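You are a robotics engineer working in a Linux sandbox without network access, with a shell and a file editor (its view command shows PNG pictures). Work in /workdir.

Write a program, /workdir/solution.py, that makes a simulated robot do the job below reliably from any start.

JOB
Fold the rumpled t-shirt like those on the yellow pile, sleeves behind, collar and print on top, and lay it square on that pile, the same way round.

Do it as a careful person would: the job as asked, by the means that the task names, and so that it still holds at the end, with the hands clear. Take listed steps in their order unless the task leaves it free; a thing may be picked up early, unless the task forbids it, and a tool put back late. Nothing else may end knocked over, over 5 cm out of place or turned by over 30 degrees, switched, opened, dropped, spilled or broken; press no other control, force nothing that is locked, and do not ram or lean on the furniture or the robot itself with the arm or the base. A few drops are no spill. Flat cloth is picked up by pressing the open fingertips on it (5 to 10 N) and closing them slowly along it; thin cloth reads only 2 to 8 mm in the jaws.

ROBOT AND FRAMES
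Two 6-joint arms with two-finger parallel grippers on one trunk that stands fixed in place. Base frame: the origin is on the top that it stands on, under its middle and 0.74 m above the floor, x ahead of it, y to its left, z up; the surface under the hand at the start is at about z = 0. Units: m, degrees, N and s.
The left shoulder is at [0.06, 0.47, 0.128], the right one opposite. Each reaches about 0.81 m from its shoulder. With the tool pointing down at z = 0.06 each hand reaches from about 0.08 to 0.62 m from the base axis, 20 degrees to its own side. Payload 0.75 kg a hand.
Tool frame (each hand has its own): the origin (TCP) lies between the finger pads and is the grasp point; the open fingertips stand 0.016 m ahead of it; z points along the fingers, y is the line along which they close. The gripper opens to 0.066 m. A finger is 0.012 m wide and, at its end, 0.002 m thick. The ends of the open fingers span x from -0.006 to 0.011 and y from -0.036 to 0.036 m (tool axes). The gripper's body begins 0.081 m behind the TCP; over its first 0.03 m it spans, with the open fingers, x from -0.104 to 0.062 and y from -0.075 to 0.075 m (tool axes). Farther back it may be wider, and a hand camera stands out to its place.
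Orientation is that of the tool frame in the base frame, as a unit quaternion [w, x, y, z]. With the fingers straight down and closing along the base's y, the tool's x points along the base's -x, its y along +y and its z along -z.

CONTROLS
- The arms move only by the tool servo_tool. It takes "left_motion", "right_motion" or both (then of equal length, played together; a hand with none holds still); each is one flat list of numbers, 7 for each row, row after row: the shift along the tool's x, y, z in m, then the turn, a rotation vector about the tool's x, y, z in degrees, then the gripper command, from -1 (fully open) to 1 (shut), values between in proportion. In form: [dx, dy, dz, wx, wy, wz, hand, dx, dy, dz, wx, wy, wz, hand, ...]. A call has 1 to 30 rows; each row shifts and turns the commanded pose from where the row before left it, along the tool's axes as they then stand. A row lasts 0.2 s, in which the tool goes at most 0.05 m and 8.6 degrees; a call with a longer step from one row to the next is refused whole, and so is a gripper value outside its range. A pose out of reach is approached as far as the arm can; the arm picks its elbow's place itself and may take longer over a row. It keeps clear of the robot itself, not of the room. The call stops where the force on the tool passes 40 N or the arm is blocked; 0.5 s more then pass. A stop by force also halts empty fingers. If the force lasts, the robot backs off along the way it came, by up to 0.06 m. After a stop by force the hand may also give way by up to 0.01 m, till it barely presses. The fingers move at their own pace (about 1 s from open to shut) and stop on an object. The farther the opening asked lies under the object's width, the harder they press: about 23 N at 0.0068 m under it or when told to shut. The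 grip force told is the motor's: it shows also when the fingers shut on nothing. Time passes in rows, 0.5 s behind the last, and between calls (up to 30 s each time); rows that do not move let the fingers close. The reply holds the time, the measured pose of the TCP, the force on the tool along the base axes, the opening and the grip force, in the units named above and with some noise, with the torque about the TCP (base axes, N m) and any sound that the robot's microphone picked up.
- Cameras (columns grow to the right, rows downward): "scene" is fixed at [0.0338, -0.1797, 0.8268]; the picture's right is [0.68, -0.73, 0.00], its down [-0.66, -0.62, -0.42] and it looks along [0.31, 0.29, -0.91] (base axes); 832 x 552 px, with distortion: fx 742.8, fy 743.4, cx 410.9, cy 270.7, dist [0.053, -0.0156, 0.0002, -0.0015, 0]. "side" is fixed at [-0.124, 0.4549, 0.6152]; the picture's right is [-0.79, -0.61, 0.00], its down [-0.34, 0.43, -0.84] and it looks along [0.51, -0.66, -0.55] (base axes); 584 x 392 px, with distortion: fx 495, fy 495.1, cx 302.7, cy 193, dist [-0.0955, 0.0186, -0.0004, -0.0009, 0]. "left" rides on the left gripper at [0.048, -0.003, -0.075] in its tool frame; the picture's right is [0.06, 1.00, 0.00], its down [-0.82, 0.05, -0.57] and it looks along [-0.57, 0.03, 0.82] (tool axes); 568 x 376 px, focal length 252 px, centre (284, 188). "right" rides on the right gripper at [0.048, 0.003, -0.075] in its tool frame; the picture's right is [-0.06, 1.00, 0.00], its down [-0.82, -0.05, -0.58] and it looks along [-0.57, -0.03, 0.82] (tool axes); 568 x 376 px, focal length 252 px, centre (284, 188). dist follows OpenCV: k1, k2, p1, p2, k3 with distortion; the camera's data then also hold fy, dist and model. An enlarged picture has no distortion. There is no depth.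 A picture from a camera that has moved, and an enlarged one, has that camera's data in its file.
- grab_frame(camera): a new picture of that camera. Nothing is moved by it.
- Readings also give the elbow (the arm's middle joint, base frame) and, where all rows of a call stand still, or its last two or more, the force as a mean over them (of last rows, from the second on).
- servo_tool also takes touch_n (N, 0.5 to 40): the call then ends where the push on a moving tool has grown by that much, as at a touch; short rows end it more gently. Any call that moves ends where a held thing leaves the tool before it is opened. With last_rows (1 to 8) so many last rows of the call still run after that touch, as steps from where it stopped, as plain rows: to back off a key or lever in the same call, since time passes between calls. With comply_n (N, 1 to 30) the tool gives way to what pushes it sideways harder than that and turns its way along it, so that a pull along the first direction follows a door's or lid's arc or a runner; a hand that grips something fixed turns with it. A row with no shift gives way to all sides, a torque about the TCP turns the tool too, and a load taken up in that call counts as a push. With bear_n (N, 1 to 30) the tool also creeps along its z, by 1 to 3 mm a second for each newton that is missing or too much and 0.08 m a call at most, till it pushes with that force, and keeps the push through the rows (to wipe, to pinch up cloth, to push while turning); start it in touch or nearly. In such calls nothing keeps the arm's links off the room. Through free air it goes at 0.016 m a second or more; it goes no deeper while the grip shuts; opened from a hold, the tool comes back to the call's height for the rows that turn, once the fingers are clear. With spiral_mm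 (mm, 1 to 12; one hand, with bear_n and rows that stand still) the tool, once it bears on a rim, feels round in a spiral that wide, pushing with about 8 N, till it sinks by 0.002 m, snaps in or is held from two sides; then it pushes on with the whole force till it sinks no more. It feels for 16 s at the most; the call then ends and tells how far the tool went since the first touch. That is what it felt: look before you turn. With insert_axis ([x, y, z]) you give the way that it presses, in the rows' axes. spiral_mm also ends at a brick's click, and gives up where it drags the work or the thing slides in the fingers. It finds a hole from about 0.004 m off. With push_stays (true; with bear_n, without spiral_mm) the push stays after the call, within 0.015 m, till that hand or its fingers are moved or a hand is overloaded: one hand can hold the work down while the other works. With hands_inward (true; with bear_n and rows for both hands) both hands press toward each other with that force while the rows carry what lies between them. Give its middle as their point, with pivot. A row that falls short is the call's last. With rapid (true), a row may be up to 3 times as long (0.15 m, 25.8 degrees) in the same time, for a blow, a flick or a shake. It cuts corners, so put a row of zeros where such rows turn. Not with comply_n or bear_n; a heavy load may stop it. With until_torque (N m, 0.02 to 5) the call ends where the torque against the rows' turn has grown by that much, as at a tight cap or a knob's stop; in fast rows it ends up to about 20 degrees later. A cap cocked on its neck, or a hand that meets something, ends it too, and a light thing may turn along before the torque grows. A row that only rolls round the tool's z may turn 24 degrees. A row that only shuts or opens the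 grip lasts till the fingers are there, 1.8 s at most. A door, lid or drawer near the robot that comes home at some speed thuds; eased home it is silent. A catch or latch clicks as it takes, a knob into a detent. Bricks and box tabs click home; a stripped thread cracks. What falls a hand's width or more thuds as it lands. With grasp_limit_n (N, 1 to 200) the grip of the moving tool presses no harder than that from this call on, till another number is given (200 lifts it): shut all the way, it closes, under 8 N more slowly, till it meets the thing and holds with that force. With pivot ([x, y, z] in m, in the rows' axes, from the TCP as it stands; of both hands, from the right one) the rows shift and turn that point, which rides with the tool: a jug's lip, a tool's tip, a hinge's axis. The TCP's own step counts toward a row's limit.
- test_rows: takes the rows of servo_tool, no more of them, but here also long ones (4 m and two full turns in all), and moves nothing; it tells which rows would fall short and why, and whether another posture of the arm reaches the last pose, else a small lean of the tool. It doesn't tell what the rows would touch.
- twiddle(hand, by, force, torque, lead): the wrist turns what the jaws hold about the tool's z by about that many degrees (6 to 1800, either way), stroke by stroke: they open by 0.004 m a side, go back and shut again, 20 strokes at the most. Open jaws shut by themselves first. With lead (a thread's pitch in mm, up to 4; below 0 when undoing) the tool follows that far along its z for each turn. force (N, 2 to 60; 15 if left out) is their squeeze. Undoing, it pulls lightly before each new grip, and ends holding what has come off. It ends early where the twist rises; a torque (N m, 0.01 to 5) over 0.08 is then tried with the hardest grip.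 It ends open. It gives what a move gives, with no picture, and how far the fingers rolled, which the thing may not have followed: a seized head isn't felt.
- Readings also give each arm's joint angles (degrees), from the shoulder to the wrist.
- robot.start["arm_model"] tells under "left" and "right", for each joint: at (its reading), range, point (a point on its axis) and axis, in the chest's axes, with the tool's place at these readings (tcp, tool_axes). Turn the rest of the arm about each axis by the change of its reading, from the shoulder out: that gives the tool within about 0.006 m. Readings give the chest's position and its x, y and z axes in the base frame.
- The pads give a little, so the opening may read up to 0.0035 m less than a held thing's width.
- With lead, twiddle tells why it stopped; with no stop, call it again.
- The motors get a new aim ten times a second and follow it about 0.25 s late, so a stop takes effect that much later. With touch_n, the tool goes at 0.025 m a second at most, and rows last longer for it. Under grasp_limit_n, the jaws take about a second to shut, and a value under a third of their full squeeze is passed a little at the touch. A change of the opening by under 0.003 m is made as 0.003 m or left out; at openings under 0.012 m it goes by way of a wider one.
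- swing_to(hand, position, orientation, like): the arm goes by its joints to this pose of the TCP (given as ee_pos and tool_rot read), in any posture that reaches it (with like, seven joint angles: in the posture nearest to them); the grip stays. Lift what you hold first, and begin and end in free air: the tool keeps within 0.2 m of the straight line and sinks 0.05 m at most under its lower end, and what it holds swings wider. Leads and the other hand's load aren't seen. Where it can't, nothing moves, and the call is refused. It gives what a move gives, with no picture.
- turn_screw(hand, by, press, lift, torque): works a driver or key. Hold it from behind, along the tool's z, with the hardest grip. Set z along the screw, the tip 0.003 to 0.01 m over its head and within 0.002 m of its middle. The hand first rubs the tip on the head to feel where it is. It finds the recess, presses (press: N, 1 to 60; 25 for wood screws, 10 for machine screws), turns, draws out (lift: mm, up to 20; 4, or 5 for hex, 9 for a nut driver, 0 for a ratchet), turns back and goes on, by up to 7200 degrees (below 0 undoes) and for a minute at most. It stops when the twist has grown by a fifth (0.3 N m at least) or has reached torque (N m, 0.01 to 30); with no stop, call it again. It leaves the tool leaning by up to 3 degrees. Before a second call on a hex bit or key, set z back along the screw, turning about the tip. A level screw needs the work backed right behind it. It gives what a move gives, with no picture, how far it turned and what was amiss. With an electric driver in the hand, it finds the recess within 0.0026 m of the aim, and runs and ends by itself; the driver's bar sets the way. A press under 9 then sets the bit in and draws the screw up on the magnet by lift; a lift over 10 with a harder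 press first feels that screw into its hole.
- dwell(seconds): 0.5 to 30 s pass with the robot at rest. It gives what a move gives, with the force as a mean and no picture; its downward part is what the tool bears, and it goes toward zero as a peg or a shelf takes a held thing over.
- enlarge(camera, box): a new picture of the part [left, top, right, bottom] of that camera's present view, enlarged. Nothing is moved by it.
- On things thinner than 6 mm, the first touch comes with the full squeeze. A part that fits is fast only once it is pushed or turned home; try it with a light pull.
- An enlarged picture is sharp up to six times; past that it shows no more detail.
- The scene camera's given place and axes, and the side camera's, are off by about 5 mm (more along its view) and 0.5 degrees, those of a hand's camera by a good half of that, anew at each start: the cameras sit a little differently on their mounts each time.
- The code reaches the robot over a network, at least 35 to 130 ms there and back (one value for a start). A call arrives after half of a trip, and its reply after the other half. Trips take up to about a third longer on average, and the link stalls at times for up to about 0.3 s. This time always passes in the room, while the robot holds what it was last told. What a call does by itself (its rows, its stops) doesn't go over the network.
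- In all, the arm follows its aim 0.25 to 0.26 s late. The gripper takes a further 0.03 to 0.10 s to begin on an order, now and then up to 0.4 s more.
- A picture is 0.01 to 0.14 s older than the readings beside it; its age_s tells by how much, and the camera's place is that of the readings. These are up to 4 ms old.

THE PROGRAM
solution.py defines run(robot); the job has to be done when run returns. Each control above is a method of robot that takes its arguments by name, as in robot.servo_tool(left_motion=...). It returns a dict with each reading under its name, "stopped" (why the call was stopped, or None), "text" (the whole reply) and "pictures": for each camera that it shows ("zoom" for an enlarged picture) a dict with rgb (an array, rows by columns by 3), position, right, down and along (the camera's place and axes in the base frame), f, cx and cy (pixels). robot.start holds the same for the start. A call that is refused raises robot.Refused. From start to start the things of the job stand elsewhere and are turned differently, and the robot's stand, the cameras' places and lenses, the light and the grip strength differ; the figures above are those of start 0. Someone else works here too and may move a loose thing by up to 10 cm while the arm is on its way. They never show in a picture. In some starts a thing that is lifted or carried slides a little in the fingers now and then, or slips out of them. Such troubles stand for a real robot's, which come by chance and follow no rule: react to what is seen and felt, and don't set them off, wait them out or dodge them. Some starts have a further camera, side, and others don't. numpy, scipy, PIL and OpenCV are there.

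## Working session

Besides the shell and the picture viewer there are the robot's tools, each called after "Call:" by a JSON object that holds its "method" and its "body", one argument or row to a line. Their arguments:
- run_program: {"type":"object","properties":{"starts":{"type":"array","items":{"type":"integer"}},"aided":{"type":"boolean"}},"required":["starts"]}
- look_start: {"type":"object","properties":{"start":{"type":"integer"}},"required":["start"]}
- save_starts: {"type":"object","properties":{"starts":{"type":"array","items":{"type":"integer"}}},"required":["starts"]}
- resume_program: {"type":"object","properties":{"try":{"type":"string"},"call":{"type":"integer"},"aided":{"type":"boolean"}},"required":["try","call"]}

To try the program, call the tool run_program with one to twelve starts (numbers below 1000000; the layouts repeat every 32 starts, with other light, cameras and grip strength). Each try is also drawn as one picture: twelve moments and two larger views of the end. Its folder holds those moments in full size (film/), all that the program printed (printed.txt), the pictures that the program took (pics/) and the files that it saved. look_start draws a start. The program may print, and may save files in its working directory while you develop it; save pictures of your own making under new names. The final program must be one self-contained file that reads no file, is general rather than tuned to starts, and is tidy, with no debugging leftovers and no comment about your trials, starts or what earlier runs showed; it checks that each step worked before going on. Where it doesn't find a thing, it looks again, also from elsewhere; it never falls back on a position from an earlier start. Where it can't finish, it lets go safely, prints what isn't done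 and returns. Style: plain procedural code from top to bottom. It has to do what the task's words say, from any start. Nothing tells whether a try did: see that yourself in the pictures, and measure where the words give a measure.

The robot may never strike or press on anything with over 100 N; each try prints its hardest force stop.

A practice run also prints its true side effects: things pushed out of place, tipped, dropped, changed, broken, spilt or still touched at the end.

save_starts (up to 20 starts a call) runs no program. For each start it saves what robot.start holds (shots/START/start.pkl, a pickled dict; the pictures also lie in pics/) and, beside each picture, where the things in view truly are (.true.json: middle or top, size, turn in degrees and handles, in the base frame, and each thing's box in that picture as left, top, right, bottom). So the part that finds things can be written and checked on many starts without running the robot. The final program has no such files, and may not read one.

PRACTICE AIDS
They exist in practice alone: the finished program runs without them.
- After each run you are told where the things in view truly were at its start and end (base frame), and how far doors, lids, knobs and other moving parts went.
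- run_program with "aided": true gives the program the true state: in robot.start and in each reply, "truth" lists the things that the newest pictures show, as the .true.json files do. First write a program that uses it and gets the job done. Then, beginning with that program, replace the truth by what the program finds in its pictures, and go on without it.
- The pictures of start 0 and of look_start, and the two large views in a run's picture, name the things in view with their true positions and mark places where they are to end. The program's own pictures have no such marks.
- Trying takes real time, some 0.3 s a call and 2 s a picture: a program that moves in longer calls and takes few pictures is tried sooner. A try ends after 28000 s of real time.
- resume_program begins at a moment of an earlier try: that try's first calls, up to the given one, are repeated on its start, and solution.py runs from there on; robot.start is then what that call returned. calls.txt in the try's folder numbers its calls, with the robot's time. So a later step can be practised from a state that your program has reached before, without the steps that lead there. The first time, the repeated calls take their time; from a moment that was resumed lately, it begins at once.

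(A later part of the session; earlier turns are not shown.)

View /workdir/v/a.png

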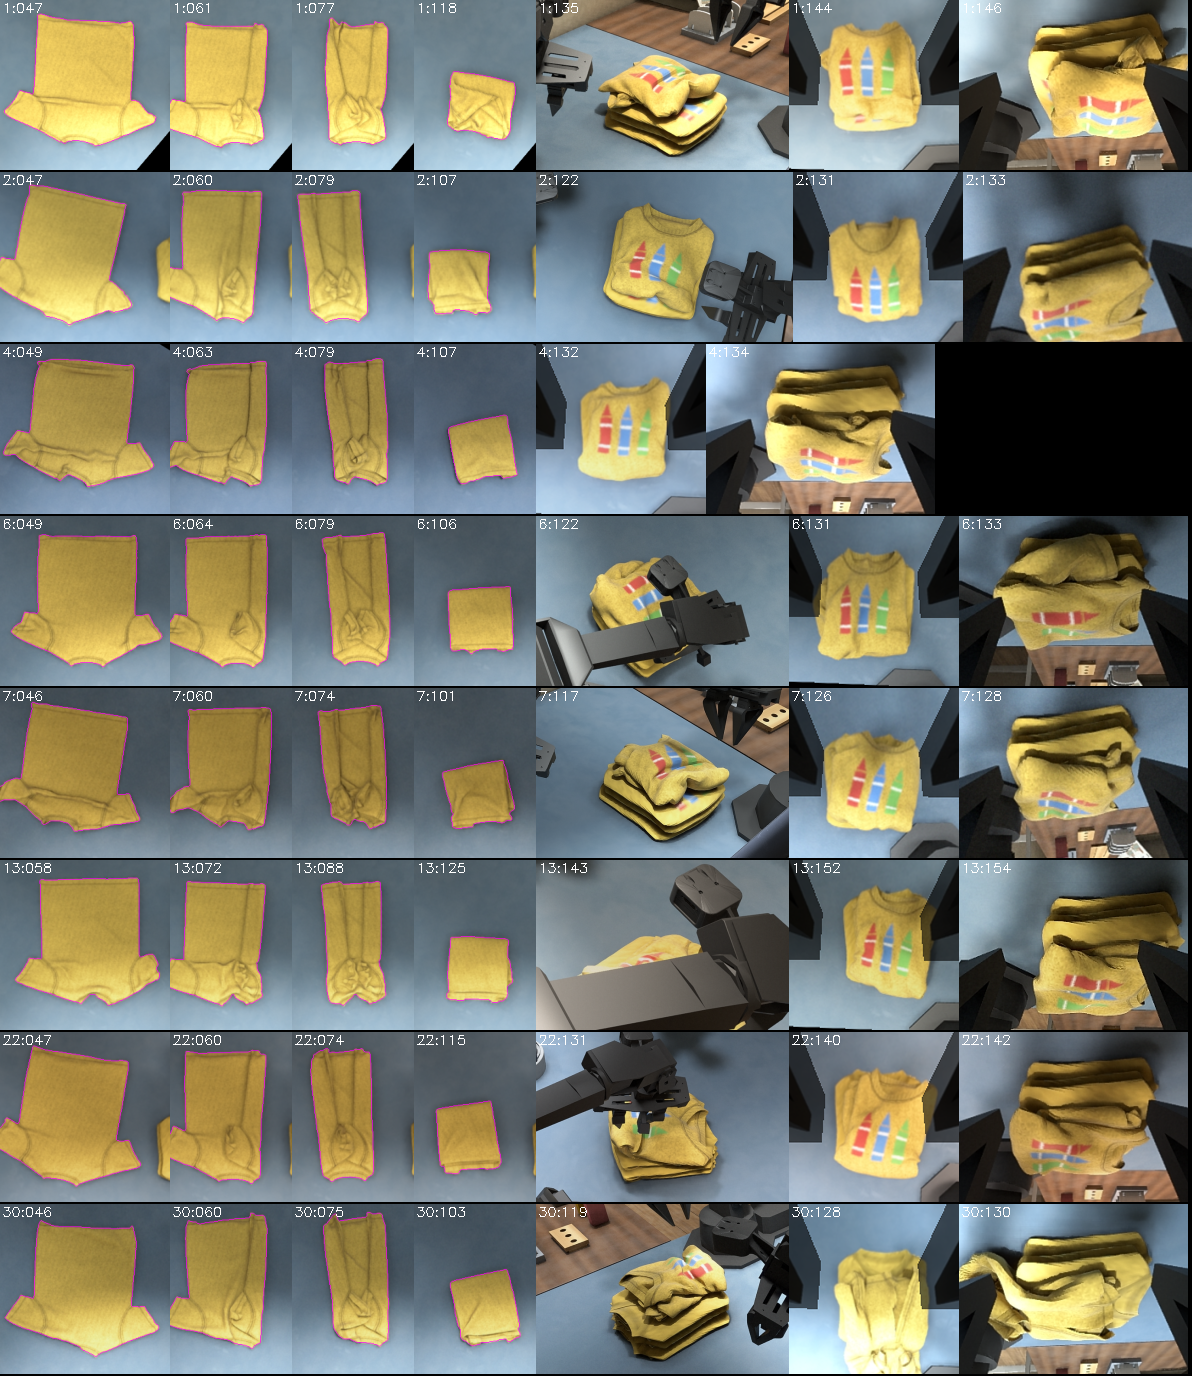

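```bash
cd /workdir; wc -l src/*.py; cat src/a_base.py
```

```text
  511 src/a_base.py
   91 src/b_pile.py
  177 src/c_spread.py
  113 src/d_fold.py
  138 src/dev_hooks.py
   89 src/e_lay.py
   35 src/z_run.py
 1154 total
"""Fold the rumpled t-shirt and lay it on the yellow pile.

The shirt is stretched by its cuffs and laid face down with the collar toward the robot.
Its sides are folded in and its hem is folded up to the collar. Both hands then lift it by
the corners of that fold and draw it onto the pile, which turns the print to the top.
"""
import re

import cv2
import numpy as np
from scipy import ndimage, stats
from scipy.spatial.transform import Rotation

HANDS = ("left", "right")
SIDE = {"left": 1, "right": -1}
SHOULDER = {"left": np.array([0.06, 0.47, 0.128]), "right": np.array([0.06, -0.47, 0.128])}
UP = np.array([0.0, 0.0, 1.0])
ARM_LINK = 0.307
WRIST_TO_TCP = 0.2
WRIST_BEND = 118
WRIST_REACH = (0.575, 0.6)  # from the shoulder: at ease, at a stretch
WRIST_NEAREST = 0.17
ELBOW_LOWEST = 0.072  # above the shoulder
FULL_OPENING = 0.066
TOUCH_Z = 0.02  # height of the TCP when the fingertips stand on flat cloth
CELL = 0.002  # cell size of the maps of the table
TABLE = (0.04, 0.65, -0.52, 0.40)  # x and y limits of those maps

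# Measures of the shirt, flat.
CUFF_SPAN = 0.43  # between the grips when it is stretched by its cuffs
BODY_WIDTH = 0.29
LENGTH = 0.378  # from the hem to the tips of the collar
SHOULDER_POINT = (0.35, 0.085)  # on the shoulder seam: from the hem, from the middle line


class Setback(Exception):
    """A step did not work."""


# ---------------------------------------------------------------- geometry

def unit(degrees):
    return np.array([np.cos(np.radians(degrees)), np.sin(np.radians(degrees)), 0.0])


def bearing(vector):
    return np.degrees(np.arctan2(vector[1], vector[0]))


def wrap(degrees):
    return (degrees + 180) % 360 - 180


def at_height(point, z):
    return np.array([point[0], point[1], z])


def tilt(rotation, lean, toward):
    """The orientation with its fingertips swung by lean degrees toward a bearing."""
    return Rotation.from_rotvec(np.radians(lean) * unit(toward - 90)) * rotation


def tool(yaw=0.0, lean=0.0, toward=0.0):
    """Fingers down, closing across the bearing yaw, then leaned."""
    down = Rotation.from_matrix(np.diag([-1.0, 1.0, -1.0]))
    return tilt(Rotation.from_euler("z", yaw, degrees=True) * down, lean, toward)


def arm(hand, point, rotation):
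    """From the shoulder to the elbow and to the wrist, for a pose of the tool."""
    wrist = point - WRIST_TO_TCP * rotation.apply(UP) - SHOULDER[hand]
    distance = np.linalg.norm(wrist)
    slope = np.arcsin(wrist[2] / distance) + np.arccos(min(distance / (2 * ARM_LINK), 1))
    return ARM_LINK * (np.cos(slope) * unit(bearing(wrist)) + np.sin(slope) * UP), wrist


def in_reach(hand, point, rotation):
    """The arm is stretched to its last centimetres only once the tool can lean little more.

    With its camera uppermost the gripper's wide side comes near the table, so it can lean less.
    """
    camera_side, _, axis = rotation.as_matrix().T
    leans = (35, 40) if camera_side[2] > 0.5 else (48, 62)
    stretch = np.interp(np.degrees(np.arccos(np.clip(-axis[2], -1, 1))), leans, WRIST_REACH)
    elbow, wrist = arm(hand, point, rotation)
    return (np.linalg.norm(wrist) <= stretch and elbow[2] > ELBOW_LOWEST
            and (wrist - elbow) @ axis > ARM_LINK * np.cos(np.radians(WRIST_BEND)))


def cramped(hand, point, rotation):
    """The wrist would come too near the shoulder, or the left elbow swing out toward the wall."""
    elbow, wrist = arm(hand, point, rotation)
    return np.hypot(*wrist[:2]) < WRIST_NEAREST or (hand == "left" and elbow[1] > 0.035)


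def straight_wrist(hand, point, rotation):
    """The tool would lie in line with the forearm or above it, where the wrist cannot follow."""
    elbow, wrist = arm(hand, point, rotation)
    aside = unit(bearing(wrist) + 90)
    down, out = rotation.apply(UP) @ np.array([np.cross(aside, wrist - elbow) / ARM_LINK, aside]).T
    return down < 0.15 - 2 * max(abs(out) - 0.2, 0)


def lean_to_reach(hand, point, rotation):
    """The orientation leaned away from the shoulder, or toward it, as far as the arm needs."""
    outward = bearing(point - SHOULDER[hand])
    way = -1 if cramped(hand, point, rotation) or straight_wrist(hand, point, rotation) else 1
    for lean in (*np.arange(0, 110, 0.5), *np.arange(0, -60, -0.5)):
        leaned = tilt(rotation, way * lean, outward)
        if in_reach(hand, point, leaned) and not (cramped(hand, point, leaned) or straight_wrist(hand, point, leaned)):
            return leaned
    raise Setback(f"a place is out of the {hand} hand's reach")


def level_tool(hand, point, yaw, least_lean=0):
    """An orientation that reaches a point of the table with both fingertips level."""
    point = at_height(point, 0.05)
    outward = bearing(point - SHOULDER[hand])
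    yaw = outward + np.clip(wrap(yaw - outward), -168, 168)
    toward = yaw if abs(wrap(outward - yaw)) < 90 else yaw + 180
    for swing in range(0, 90, 5):
        turn = np.clip(wrap(outward - toward), -swing, swing)
        for lean in range(least_lean, 41 if toward != yaw else 51):
            rotation = tool(yaw + turn, lean, toward + turn)
            if in_reach(hand, point, rotation):
                return rotation
    raise Setback(f"the cloth lies out of the {hand} hand's reach")


# ---------------------------------------------------------------- moving the arms

def position(bot, hand):
    return np.array(bot["reading"][hand + "_ee_pos"])


def orientation(bot, hand):
    w, x, y, z = bot["reading"][hand + "_tool_rot"]
    return Rotation.from_quat([x, y, z, w])


def holds(bot, hand, thickness=0.0002):
    return bot["reading"][hand + "_finger_gap"] > thickness


def goal(point=None, rotation=None, opening=None):
    """An aim for one hand; what is left out stays as it is. An opening of 0 shuts it."""
    return point, rotation, opening


def send(bot, rows):
    """Sends up to 30 rows, each a dict of aims by hand."""
    motions = {hand + "_motion": [] for hand in rows[0]}
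    for row in rows:
        for hand, (point, rotation, opening) in row.items():
            old_point, old_rotation, _ = bot["aim"][hand]
            motions[hand + "_motion"] += [*old_rotation.inv().apply(point - old_point).tolist(),
                                          *(old_rotation.inv() * rotation).as_rotvec(degrees=True).tolist(),
                                          1 - 2 * opening / FULL_OPENING]
        bot["aim"].update(row)
    bot["reading"] = bot["robot"].servo_tool(**motions)
    dev_call(bot, bot["reading"])  #D
    return bot["reading"]


def play(bot, rows):
    """Plays the rows; goes on past one that an arm misses only narrowly."""
    while rows:
        reply = send(bot, rows[:30])
        missed = re.findall(r"(left|right) hand out of reach.*?row (\d+)", reply["text"])
        done = min([int(number) for _, number in missed] + [30, len(rows)])
        row, rows = rows[done - 1], rows[done:]
        bot["aim"].update(row)
        astray = any(np.linalg.norm(position(bot, hand) - row[hand][0]) > 0.045 for hand, _ in missed)
        if reply["stopped"] or astray or missed:  #D
            dev_stop(bot, reply, row)  #D
        for hand in row if reply["stopped"] or astray else dict(missed):
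            bot["aim"][hand] = (position(bot, hand), orientation(bot, hand), row[hand][2])
        if reply["stopped"] or astray:
            raise Setback(f"a move ended early ({reply['stopped'] or 'out of reach'})")
        if missed and rows:
            rows = divide(bot["aim"], rows[0], 0.049) + rows[1:]


def between(start, end, share):
    turn = (start[1].inv() * end[1]).as_rotvec()
    return start[0] + share * (end[0] - start[0]), start[1] * Rotation.from_rotvec(share * turn), end[2]


def divide(starts, ends, stride):
    """Equal steps, the same number for each hand, that keep to a row's limits."""
    count = 1
    for hand, end in ends.items():
        turn = np.degrees((starts[hand][1].inv() * end[1]).magnitude())
        way = np.linalg.norm(end[0] - starts[hand][0])
        count = max(count, int(np.ceil(max(way / stride, turn / 8.4) - 1e-6)))
    return [{hand: between(starts[hand], end, step / count) for hand, end in ends.items()}
            for step in range(1, count + 1)]


def move(bot, *stations, stride=0.04):
    """Goes through the stations, each a dict of goals by hand, by stride metres a row."""
    hands = [hand for hand in HANDS if any(hand in station for station in stations)]
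    asked = {hand: bot["aim"][hand] for hand in hands}
    reached = dict(asked)
    rows = []
    for station in stations:
        ends = {hand: tuple(old if new is None else new for old, new in zip(asked[hand], station.get(hand, goal())))
                for hand in hands}
        for step in divide(asked, ends, stride):
            step = {hand: (point, lean_to_reach(hand, point, rotation), opening)
                    for hand, (point, rotation, opening) in step.items()}
            rows += divide(reached, step, 0.049)
            dev_elbow(step)  #D
            reached = step
        asked = ends
    play(bot, rows)


def park(bot):
    """Takes both hands up and aside, out of the scene camera's view of the shirt."""
    move(bot, {hand: goal(np.array([0.33, 0.42 * SIDE[hand], 0.26]), tool(), FULL_OPENING) for hand in HANDS},
         stride=0.048)


def release(bot, hands, opening=0.03):
    """Opens the fingers a little and draws them out of the cloth."""
    back = {hand: bot["aim"][hand][0] - 0.03 * bot["aim"][hand][1].apply(UP) for hand in hands}
    move(bot, {hand: goal(opening=opening) for hand in hands}, {hand: goal(back[hand]) for hand in hands},
         stride=0.015)
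    move(bot, {hand: goal(back[hand] + 0.05 * UP) for hand in hands})


def carry(bot, *stations, stride=0.04):
    """Moves with cloth in the fingers and checks that it is still there."""
    move(bot, *stations, stride=stride)
    for hand in stations[-1]:
        if not holds(bot, hand):
            raise Setback(f"the cloth slipped out of the {hand} hand")


def arch(bot, ends, end_z):
    """Folds the cloth over to each hand's end, a point of the map and an orientation.

    On the way down the hands sink as much as they advance, which leaves no slack and drags nothing.
    """
    stations = []
    for share in (0.02, 0.08, 0.18, 0.3, 0.42, 0.55, 0.7, 0.85, 1.0):
        station = {}
        for hand, (point, rotation) in ends.items():
            start, end = bot["aim"][hand], (point + bot["offset"][hand], rotation, 0)
            place, turned = between(start, end, share)[0], between(start, end, min(2 * share, 1))[1]
            way = np.linalg.norm((end[0] - start[0])[:2])
            rising = max(start[0][2], TOUCH_Z + 0.47 * way * np.sqrt(1 - (1 - min(2 * share, 1)) ** 2))
            station[hand] = goal(at_height(place, min(rising, end_z + (1 - share) * way)), turned)
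        stations.append(station)
    carry(bot, *stations, stride=0.03)
    dev_rep(bot, "folded")  #D


def fold_over(bot, ends, end_z=0.028):
    arch(bot, ends, end_z)
    release(bot, ends, 0.022)


# ---------------------------------------------------------------- seeing

def picture(bot, camera):
    reply = bot["robot"].grab_frame(camera=camera)
    dev_call(bot, reply)  #D
    return reply["pictures"][camera]


def project(camera, points):
    """Pixels of points of the base frame; points behind the camera land outside the picture."""
    rays = points - np.array(camera["position"])
    depth = np.maximum(rays @ np.array(camera["along"]), 1e-4)
    x, y = rays @ np.array(camera["right"]) / depth, rays @ np.array(camera["down"]) / depth
    if camera.get("dist") is not None:
        k1, k2, p1, p2, k3 = camera["dist"]
        r2 = np.minimum(x * x + y * y, 1.0)
        radial = 1 + k1 * r2 + k2 * r2 ** 2 + k3 * r2 ** 3
        x, y = (x * radial + 2 * p1 * x * y + p2 * (r2 + 2 * x * x),
                y * radial + p1 * (r2 + 2 * y * y) + 2 * p2 * x * y)
    pixels = np.stack([camera["cx"] + camera["f"] * x, camera["cy"] + camera.get("fy", camera["f"]) * y], -1)
    return np.clip(pixels, -1e4, 1e4).astype(np.float32)


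def grid(x0, x1, y0, y1, z):
    """The points of a level map, rows along x and columns along y."""
    x, y = np.meshgrid(np.arange(x0, x1, CELL), np.arange(y0, y1, CELL), indexing="ij")
    return np.stack([x, y, np.full_like(x, z)], -1)


def top_view(camera, points):
    """The picture's colours at the points of a map, and which of them are in view."""
    pixels = project(camera, points)
    height, width = camera["rgb"].shape[:2]
    inside = (pixels >= 1).all(-1) & (pixels[..., 0] < width - 2) & (pixels[..., 1] < height - 2)
    smooth = cv2.GaussianBlur(np.ascontiguousarray(camera["rgb"]), (0, 0), 0.8)
    return cv2.remap(smooth, pixels[..., 0], pixels[..., 1], cv2.INTER_LINEAR).astype(float), inside


def hand_view(bot, hand, points):
    """A top view by a hand's camera; what lies behind the fingers counts as out of view."""
    camera = picture(bot, hand)
    colours, inside = top_view(camera, points)
    to_tool = orientation(bot, hand).inv()
    eye = to_tool.apply(np.array(camera["position"]) - position(bot, hand))
    rays = to_tool.apply((points - np.array(camera["position"])).reshape(-1, 3)).reshape(points.shape)
    to_tips = (0.016 - eye[2]) / np.maximum(rays[..., 2], 1e-4)
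    past_fingers = np.minimum(to_tips, (eye[0] + 0.012) / np.maximum(-rays[..., 0], 1e-4))
    before = eye[0] + to_tips * rays[..., 0] > 0.016
    through = np.abs(eye[1] + past_fingers * rays[..., 1]) < bot["reading"][hand + "_finger_gap"] / 2 - 0.005
    return colours, inside & (before | through)


def is_yellow(colours):
    red, green, blue = np.moveaxis(colours, -1, 0)
    least = np.interp(green, (235, 252), (0.25, 0.1))  # overexposed yellow turns pale
    return (green - blue > least * green) & (red > 0.92 * green) & (green > 0.68 * red) & (green > 25)


def is_print(colours):
    """The red and the green of the print; its blue is too like the table."""
    red, green, blue = np.moveaxis(colours, -1, 0)
    return ((red > 1.55 * green) & (red > 70)) | ((green > 1.1 * red) & (green > 1.2 * blue) & (green > 50))


def disc(radius):
    size = 2 * int(round(radius / CELL)) + 1
    return cv2.getStructuringElement(cv2.MORPH_ELLIPSE, (size, size))


def cloth_in(colours):
    """Yellow cloth with its print."""
    yellow = cv2.morphologyEx(is_yellow(colours).astype(np.uint8), cv2.MORPH_OPEN, disc(CELL))
    ink = is_print(colours) & (cv2.dilate(yellow, disc(0.012)) > 0)
    cloth = yellow | ink.astype(np.uint8)
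    near_ink = cv2.dilate(ink.astype(np.uint8), disc(0.035))
    bridged = cv2.morphologyEx(cloth, cv2.MORPH_CLOSE, disc(0.016)) & near_ink
    return ndimage.binary_fill_holes(cloth | bridged)


def patches(mask):
    """The connected parts of a mask, the largest first."""
    labels, count = ndimage.label(mask)
    sizes = np.bincount(labels.ravel())[1:]
    return [labels == index + 1 for index in np.argsort(-sizes)[:count] if sizes[index] * CELL ** 2 > 0.004]


def look(bot, level=0.005):
    """Parks the hands and maps the shirt with the scene camera."""
    park(bot)
    points = grid(*TABLE, level)
    for name in ("scene", "scene", "side"):
        if name not in bot["cameras"]:
            continue
        camera = picture(bot, name)
        colours, inside = top_view(camera, points)
        hidden = behind_pile(bot["pile"], np.array(camera["position"]), points + bot["offset"]["right"], 0.025)
        found = patches(cloth_in(colours) & inside & ~hidden)
        if found:
            view = {"points": points, "colours": colours, "mask": found[0], "cloth": points[found[0]] * [1, 1, 0],
                    "camera": camera}
            dev_view(bot, view)  #D
            return view
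    raise Setback("the shirt is not to be seen")


def behind_pile(pile, eye, points, margin):
    """Which points of a map the pile, a box with rounded corners, covers or hides from an eye."""
    hidden = np.zeros(points.shape[:2], bool)
    for z in np.linspace(0.01, pile["top"] - 0.01, 5):
        offsets = eye + (points - eye) * (eye[2] - z) / (eye[2] - points[..., 2:]) - pile["middle"]
        ahead = offsets @ unit(pile["heading"]) / (FOLDED_LENGTH / 2 + margin)
        left = offsets @ unit(pile["heading"] + 90) / (FOLDED_WIDTH / 2 + margin)
        hidden |= ahead ** 8 + left ** 8 < 1
    return hidden


def find_offset(bot, hand, view, point, expected, spread=0.04, limit=0.032):
    """Where a hand's camera sees the cloth round a point of a map, as an offset from the map.

    Returns None where the two do not agree near the expected offset.
    """
    half, search = int(2 * spread / CELL), int(limit / CELL) + 2
    middle = np.round((point[:2] - view["points"][0, 0, :2]) / CELL).astype(int)
    corner = view["points"][0, 0] + CELL * np.append(middle - half, 0) + expected
    size = (2 * half + 0.5) * CELL
    points = grid(corner[0], corner[0] + size, corner[1], corner[1] + size, corner[2])
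    colours, inside = hand_view(bot, hand, points)
    weights = inside * np.exp(-((points - point - expected)[..., :2] ** 2).sum(-1) / (2 * spread ** 2))
    seen = np.where(cloth_in(colours), weights, -weights) / max(weights.sum(), 1e-6)
    mapped = np.pad(view["mask"], 2 * (half + search))
    row, column = middle + half + search
    mapped = mapped[row:row + 2 * (half + search) + 1, column:column + 2 * (half + search) + 1]
    score = cv2.matchTemplate(np.where(mapped, 1, -1).astype(np.float32), seen.astype(np.float32), cv2.TM_CCORR)
    shifts = CELL * (search - np.moveaxis(np.indices(score.shape), 0, -1))
    best = np.unravel_index(np.argmax(score - 2.0 * np.linalg.norm(shifts, axis=-1)), score.shape)
    dev_match(bot, hand, colours, inside, mapped, best, score[best], shifts[best], point, expected)  #D
    if score[best] < 0.7 or np.abs(shifts[best]).max() > limit:
        return None
    return expected + np.append(shifts[best], 0.0)


def outline_of(view):
    contours, _ = cv2.findContours(view["mask"].astype(np.uint8), cv2.RETR_EXTERNAL, cv2.CHAIN_APPROX_NONE)
    cells = max(contours, key=len)[:, 0]
    return view["points"][cells[:, 1], cells[:, 0]] * [1, 1, 0]


def tip(points, direction, depth=0.004):
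    """The middle of the points that lie farthest toward a bearing."""
    along = points @ unit(direction)
    return points[along > along.max() - depth].mean(0)


# ---------------------------------------------------------------- pinching cloth

def hover(bot, view, grips, clearance=0.045, spread=0.04):
    """Brings the open hands over their grips, given as (point of the map, orientation), and looks again.

    Returns each hand's offset from the map there, or None if the cloth is no longer where the map has it.
    """
    above = {hand: at_height(point + bot["offset"][hand], TOUCH_Z) - clearance * rotation.apply(UP)
             for hand, (point, rotation) in grips.items()}
    move(bot, {hand: goal(above[hand] + 0.07 * UP, grips[hand][1], FULL_OPENING) for hand in grips},
         {hand: goal(above[hand]) for hand in grips}, stride=0.048)
    offsets = {hand: find_offset(bot, hand, view, grips[hand][0], bot["offset"][hand], spread) for hand in grips}
    if any(offset is None for offset in offsets.values()):
        move(bot, {hand: goal(above[hand] + 0.07 * UP) for hand in grips})
        return None
    return offsets


def ease(bot, station, stride=0.04):
    """A move in touch with the table, where a stop by force only means that the hands are there."""
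    try:
        move(bot, station, stride=stride)
        return True
    except Setback:
        if "force" not in (bot["reading"]["stopped"] or ""):
            raise
        return False


def descend(bot, points, z, opening):
    """Lowers the hands onto points, allowing for how far they trail their aims."""
    move(bot, {hand: goal(opening=opening) for hand in points})
    station = {}
    for hand, point in points.items():
        trailing = np.clip(position(bot, hand) - bot["aim"][hand][0], -0.01, 0.01)
        overshoot = 0.002 * unit(bearing(point - SHOULDER[hand]))
        across, along = bot["aim"][hand][1].as_matrix()[2, 1:]
        margin = 0.04 * (1 + along) + opening / 2 * abs(across)  # a leaned hand touches sooner
        station[hand] = goal(at_height(point - 0.7 * trailing - overshoot, z + margin))
    ease(bot, station, 0.02)


def press(bot, hands, force=10.0):
    """Lowers the hands in small steps till the fingertips bear on the table; a bent arm is stiffer."""
    for _ in range(8):
        station = {}
        for hand in hands:
            missing = force - bot["reading"][hand + "_wrist_force"][2]
            softness = np.clip((np.linalg.norm(position(bot, hand) - SHOULDER[hand]) / 0.6) ** 2, 0.4, 1)
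            if missing > 1.5 and position(bot, hand)[2] - bot["aim"][hand][0][2] < 0.022:
                station[hand] = goal(bot["aim"][hand][0] - softness * min(0.003 + missing / 1000, 0.01) * UP)
        if not station:
            return
        ease(bot, station)


def shut(bot, hands):
    """Shuts the fingers; if they bear too hard on the table as they close, eases the hands and goes on."""
    if not ease(bot, {hand: goal(opening=0.0) for hand in hands}):
        move(bot, {hand: goal(position(bot, hand) - 0.003 * UP) for hand in hands})
        move(bot, {hand: goal(opening=0.0) for hand in hands})


def pinch(bot, view, grips, opening, clearance=0.045, thickness=0.0016):
    """Pinches the cloth at the grips and tells whether all hands have it; if not, they are free again.

    A hand that gets too little tries again farther in, rocked so that first one fingertip and then the other leads.
    """
    offsets = hover(bot, view, grips, clearance)
    if offsets is None:
        return False
    for hand, offset in offsets.items():
        bot["looks"][hand] += 1
        bot["offset"][hand] += (offset - bot["offset"][hand]) / min(bot["looks"][hand], 2)
    points = {hand: grips[hand][0] + offsets[hand] for hand in grips}
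    for rock in (5, -4, None):
        descend(bot, points, 0.017, opening)
        press(bot, points)
        shut(bot, points)
        dev_pinch(bot, points)  #D
        points = {hand: point for hand, point in points.items() if not holds(bot, hand, thickness)}
        if not points or rock is None:
            break
        again = {}
        for hand in points:
            point, rotation = grips[hand]
            inward = unit(bearing(view["cloth"][np.linalg.norm(view["cloth"] - point, axis=1) < 0.04].mean(0) - point))
            points[hand] = points[hand] + 0.004 * inward
            inner = np.sign(rotation.apply([0, 1, 0]) @ inward)
            again[hand] = goal(at_height(points[hand], 0.055), rotation * Rotation.from_euler("x", rock * inner, degrees=True))
        move(bot, {hand: goal(opening=opening) for hand in points}, again, stride=0.02)
    if points:
        release(bot, grips, opening)
    return not points
```

```bash
cd /workdir; cat src/b_pile.py src/c_spread.py
```

```text
# ---------------------------------------------------------------- the pile

def rectangle(points):
    """Middle, heading (the one nearest to x), length and width of the least box round points."""
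    (x, y), _, angle = cv2.minAreaRect((1000 * points[:, :2]).astype(np.float32))
    heading = (angle + 45) % 90 - 45
    return {"middle": np.array([x, y, 0]) / 1000, "heading": heading,
            "length": np.ptp(points @ unit(heading)), "width": np.ptp(points @ unit(heading + 90))}


def on_pile(pile, ahead, left, z=0.0):
    """The point so far from the pile's middle toward its collars and to its left."""
    return at_height(pile["middle"] + ahead * unit(pile["heading"]) + left * unit(pile["heading"] + 90), z)


def view_from_above(bot, middle, level, height=0.33):
    """Maps the yellow, printed thing under a place with the right hand's camera."""
    move(bot, {"right": goal(at_height(middle - [0.035, 0, 0], height), tool(0, 20, 180), FULL_OPENING)}, stride=0.048)
    points = grid(middle[0] - 0.22, middle[0] + 0.22, middle[1] - 0.22, middle[1] + 0.22, level)
    colours, inside = hand_view(bot, "right", points)
    dev_image(bot, "above", colours * (0.4 + 0.6 * inside[..., None]))  #D
    for mask in patches(cloth_in(colours) & inside):
        if (is_print(colours) & mask).sum() * CELL ** 2 > 0.0005:
            cut = (ndimage.binary_dilation(mask) & ~inside).sum() * CELL
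            return {"points": points, "colours": colours, "mask": mask, "cloth": points[mask] * [1, 1, 0], "cut": cut}
    return None


def find_pile(bot, guesses):
    """Looks down from the guessed places till the whole yellow pile is in view."""
    for middle in guesses:
        for _ in range(3):
            view = view_from_above(bot, middle, PILE_TOP)
            if view is None:
                break
            pile = {**rectangle(view["cloth"]), "top": PILE_TOP, "view": view}
            dev_log("pile", pile["middle"], pile["heading"], pile["length"], pile["width"], view["cut"])  #D
            if np.linalg.norm(pile["middle"] - middle) < 0.02 or view["cut"] < 0.02:
                return pile
            middle = pile["middle"]
    raise Setback("the yellow pile is not to be seen")


def laying_tool(hand, point, heading):
    """How a hand holds its end of the fold over the pile: the fingers point along the fold, toward the other hand."""
    if hand == "right":
        return tool(heading + 90, 25, heading + 90)
    return tool(heading - 85, 40, bearing(point - SHOULDER[hand]))


def pile_offset(bot, hand, pile, ahead):
    """How far from its assumed place a hand finds the pile, looking from over its own side edge.

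    The arm stands as it will when it lays the shirt down, so it errs alike; only the hand is rolled over to see.
    """
    point = on_pile(pile, ahead, SIDE[hand] * (FOLDED_WIDTH / 2 - 0.02), pile["top"] + 0.05)
    reach = point - SHOULDER[hand]
    point -= max(np.linalg.norm(reach) - FULL_REACH + 0.005, 0) * reach / np.linalg.norm(reach) * [1, 1, 0]
    rotation = lean_to_reach(hand, point, laying_tool(hand, point, pile["heading"]))
    rotation = rotation * Rotation.from_euler("z", -155 * SIDE[hand], degrees=True)
    move(bot, {hand: goal(point + 0.06 * UP, rotation, FULL_OPENING)}, {hand: goal(point)})
    points = grid(point[0] - 0.15, point[0] + 0.15, point[1] - 0.15, point[1] + 0.15, pile["top"])
    eye = position(bot, hand) + orientation(bot, hand).apply(HAND_CAMERA)
    model = {"points": points, "mask": behind_pile(pile, eye, points, 0.0)}
    offset = find_offset(bot, hand, model, point, np.zeros(3), 0.045, 0.056)
    move(bot, {hand: goal(point + 0.06 * UP)})
    dev_log("pile offset", hand, ahead, offset, position(bot, hand))  #D
    if offset is None:
        raise Setback("the pile's edges are not to be seen")
    return offset


def measure_pile(bot):
    """Finds the pile again, closely. Returns how far the left hand's readings put it from the right one's."""
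    park(bot)
    pile = {**find_pile(bot, [bot["pile"]["middle"], *PILE_GUESSES]), "heading": 0.0}
    pile["middle"] = pile["middle"] + pile_offset(bot, "right", pile, -0.07)
    near_edge = on_pile(pile, -0.07, 0)
    aside = pile_offset(bot, "right", pile, 0.05)[1]
    pile["heading"] = np.degrees(np.arctan(aside / 0.15))
    pile["middle"] = near_edge + 0.07 * unit(pile["heading"])
    bot["pile"] = pile
    park(bot)
    apart = pile_offset(bot, "left", pile, -0.07)
    dev_log("pile fine", pile["middle"], pile["heading"], apart)  #D
    return apart


PILE_TOP = 0.06
FOLDED_WIDTH, FOLDED_LENGTH = 0.177, 0.196
HAND_CAMERA = np.array([0.048, 0.0, -0.075])
# ---------------------------------------------------------------- spreading the shirt

def cuff_grip(hand, outline, index, inward):
    """Where to take the cuff at a corner of the outline: by its edge if that lies flat, else by its tip."""
    corner = outline[index]
    for way in (1, -1):
        run = outline[(index + way * np.arange(60)) % len(outline)]
        run = run[:np.argmax(np.linalg.norm(run - corner, axis=1) > 0.062) + 1]
        along = bearing(run[-1] - run[len(run) // 5])
        across = (run - run[-1]) @ unit(along + 90)
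        if len(run) > 20 and np.abs(across[len(run) // 5:]).max() < 0.003 and abs(wrap(along - inward)) > 45:
            normal = along + 90 * np.sign(wrap(inward - along))
            point = run[len(run) // 3] - 0.008 * unit(normal)
            return point, level_tool(hand, point, normal + 90 * SIDE[hand])
    point = corner + 0.012 * unit(inward)
    return point, level_tool(hand, point, inward + 90 * SIDE[hand])


def heap_grips(view):
    """Grips at the two ends of the shirt's longest extent, which are likely to be its cuffs."""
    outline = outline_of(view)
    spans = outline[:, None] - outline[None]
    length = np.linalg.norm(spans, axis=-1)
    left, right = np.unravel_index(np.argmax(length * (spans @ unit(105) > 0)), length.shape)
    across = bearing(outline[left] - outline[right])
    return {"left": cuff_grip("left", outline, left, across + 180), "right": cuff_grip("right", outline, right, across)}


def stretched(middle, direction, span, z, yaws=(0, 0)):
    """A station with the left hand toward a bearing from the middle and the right one opposite."""
    return {hand: goal(np.array([*middle, z]) + SIDE[hand] * span / 2 * unit(direction), tool(yaw))
            for hand, yaw in zip(HANDS, yaws)}


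def lifted(bot, z):
    return {hand: goal(at_height(bot["aim"][hand][0], z)) for hand in HANDS}


def lay_sideways(bot):
    """Opens the heap by its cuffs and lays it down a quarter turn on, so that the hands can swap cuffs."""
    for _ in range(5):
        view = look(bot, 0.012)
        if pinch(bot, view, heap_grips(view), 0.05, clearance=0.06):
            break
    else:
        raise Setback("the cuffs could not be pinched")
    turning = [stretched((0.33, 0.05), 110, 0.3, 0.26, (15, 25)),
               stretched((0.34, 0.04), 120, CUFF_SPAN, 0.31, (20, 30)),
               stretched((0.345, 0.09), 150, 0.41, 0.33, (35, 45)),
               stretched((0.345, 0.12), 165, 0.40, 0.30, (45, 50))]
    # Going back over the table at the end unrolls the collar end, which hangs ahead of the body.
    laying = [stretched((0.35, y), 180, 0.40, z, (45, 45)) for y, z in
              ((0.02, 0.20), (-0.10, 0.13), (-0.10, 0.08), (-0.06, 0.045), (0.0, 0.03), (0.02, 0.03))]
    carry(bot, lifted(bot, 0.1), *turning, *laying)
    release(bot, HANDS)


def work_place(pile):
    """Where the shirt is to be folded: its sleeve clear of the pile, its hem in reach of both hands."""
    cuff_line = np.array([0.23, max(0.02, pile["middle"][1] + 0.385), 0.0])
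    heading = bearing(np.array([0.49, 0.03, 0.0]) - cuff_line) * 0.6
    return {"hem": cuff_line + 0.305 * unit(heading), "heading": heading}


def lay_face_down(bot, direction):
    """Takes the cuffs, the left hand the one toward a bearing, and draws the shirt out toward the robot."""
    for attempt in range(5):
        view = look(bot, 0.01)
        grips = {}
        for hand in HANDS:
            outward = direction + 90 - 90 * SIDE[hand]
            point = tip(view["cloth"], outward, 0.01) - (0.008 + 0.003 * attempt) * unit(outward)
            grips[hand] = (point, level_tool(hand, point, direction / 2 - 45))
        if pinch(bot, view, grips, 0.04):
            break
    else:
        raise Setback("the cuffs could not be pinched")
    place = work_place(bot["pile"])
    turning = [stretched((0.35, 0.03), 25, 0.40, 0.26, (-35, -35)),
               stretched((0.40, 0.04), 62, 0.41, 0.345, (-15, -15))]
    carry(bot, lifted(bot, 0.1), *(turning if direction < 45 else []), stretched((0.48, 0.04), 80, CUFF_SPAN, 0.345))
    span = np.linalg.norm(position(bot, "left") - position(bot, "right"))
    dev_rep(bot, f"span {span:.3f}")  #D
    span = CUFF_SPAN if span > CUFF_SPAN - 0.012 else span  # taut cloth holds the hands back
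    laying = [stretched(on_shirt(place, up, 0)[:2], place["heading"] + 87, span, z, [place["heading"]] * 2)
              for up, z in ((-0.045, 0.345), (-0.035, 0.30), (0.025, 0.25), (0.115, 0.17), (0.23, 0.07), (0.305, 0.03))]
    carry(bot, *laying)
    release(bot, HANDS)


def edge_line(along, across, stations):
    """Slope and intercept of the edge where across is greatest, robustly, over stations of along."""
    edge = [(station, across[near].max()) for station in stations
            if (near := np.abs(along - station) < CELL).any()]
    if len(edge) < 5:
        raise Setback("the shirt has no straight edge where one should be")
    slope, intercept = stats.theilslopes([value for _, value in edge], [station for station, _ in edge],
                                         method="joint")[:2]
    return slope, intercept


def body_frame(view, heading=0.0):
    """The middle of the hem, the bearing from the collar to it and the width of the body there."""
    cloth = view["cloth"]
    hem = tip(cloth, heading, 0.1)
    for _ in range(4):
        out, side = (cloth - hem) @ unit(heading), (cloth - hem) @ unit(heading + 90)
        slope, end = edge_line(side, out, np.arange(-0.07, 0.071, 0.01))
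        stations = end - np.arange(0.02, 0.125, 0.01)
        left, right = edge_line(out, side, stations), edge_line(out, -side, stations)
        left_edge, right_edge = np.polyval(left, end - 0.04), -np.polyval(right, end - 0.04)
        hem = hem + end * unit(heading) + (left_edge + right_edge) / 2 * unit(heading + 90)
        heading += np.degrees(np.arctan((left[0] - right[0]) / 4 - slope / 2))
    return {"hem": hem, "heading": heading, "width": left_edge - right_edge}


def on_shirt(body, up, side):
    """The point so far from the hem toward the collar and so far to the left of the middle line."""
    return body["hem"] - up * unit(body["heading"]) + side * unit(body["heading"] + 90)


def shirt_coordinates(body, points):
    offsets = points - body["hem"]
    return -offsets @ unit(body["heading"]), offsets @ unit(body["heading"] + 90)


def hem_corner(view, body, sign, inset):
    """The grip on the side edge of the body just above the hem, on the left (1) or right (-1) of the middle line."""
    up, side = shirt_coordinates(body, view["cloth"])
    corner = np.argmax(sign * side - 1.5 * up)
    edge = (sign * side)[np.abs(up - up[corner] - 0.012) < 0.004].max()
    return on_shirt(body, up[corner] + 0.012, sign * (edge - inset))


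def hem_grips(view, body, inset, bite):
    """Grips across the hem near its two ends, the cameras facing each other."""
    up, side = shirt_coordinates(body, view["cloth"])
    grips = {}
    for hand in HANDS:
        across = SIDE[hand] * ((SIDE[hand] * side[up < 0.03]).max() - inset)
        point = on_shirt(body, up[np.abs(side - across) < 0.006].min() + bite, across)
        grips[hand] = (point, level_tool(hand, point, body["heading"] + 85 * SIDE[hand], 18))
    return grips


def turn_collar_out(bot):
    """The collar end falls back over the body as the shirt is laid; raises the hem like a page till it drops open."""
    for attempt in range(4):
        view = look(bot)
        body = body_frame(view)
        grips = hem_grips(view, body, 0.016, 0.004 + 0.003 * attempt)
        dev_log("body", body)  #D
        if pinch(bot, view, grips, 0.032):
            break
    else:
        raise Setback("the hem could not be pinched")
    up, side = shirt_coordinates(body, view["cloth"])
    crease = up[np.abs(side) < 0.1].max()
    dev_log("crease", crease)  #D

    def raised(frame, pivot, radius, degrees):
        """The hem so far round a line across the shirt; near the robot the fingers lean toward it."""
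        station = {}
        for hand, (point, _) in grips.items():
            spot = on_shirt(frame, pivot - radius * np.cos(np.radians(degrees)), shirt_coordinates(body, point)[1])
            spot = at_height(spot + bot["offset"][hand], max(0.028, 0.01 + radius * np.sin(np.radians(degrees))))
            yaw = frame["heading"] + 85 * SIDE[hand]
            low, high = (spot, tool(yaw, 18, yaw + 180), 0), (spot, tool(60 * SIDE[hand], 30, 180), 0)
            station[hand] = goal(*between(low, high, np.clip((degrees - 30) / 80, 0, 1))[:2])
        return station

    place = work_place(bot["pile"])
    carry(bot, *[raised(body, crease, crease - 0.012, degrees) for degrees in np.linspace(15, 113, 6)])
    carry(bot, *[raised(body, crease, crease - 0.012, degrees) for degrees in (90, 70)],
          *[raised(place, crease + lag, crease, degrees) for lag, degrees in ((0.035, 50), (0.015, 25), (0.005, 0))],
          stride=0.03)
    release(bot, HANDS, 0.022)
```

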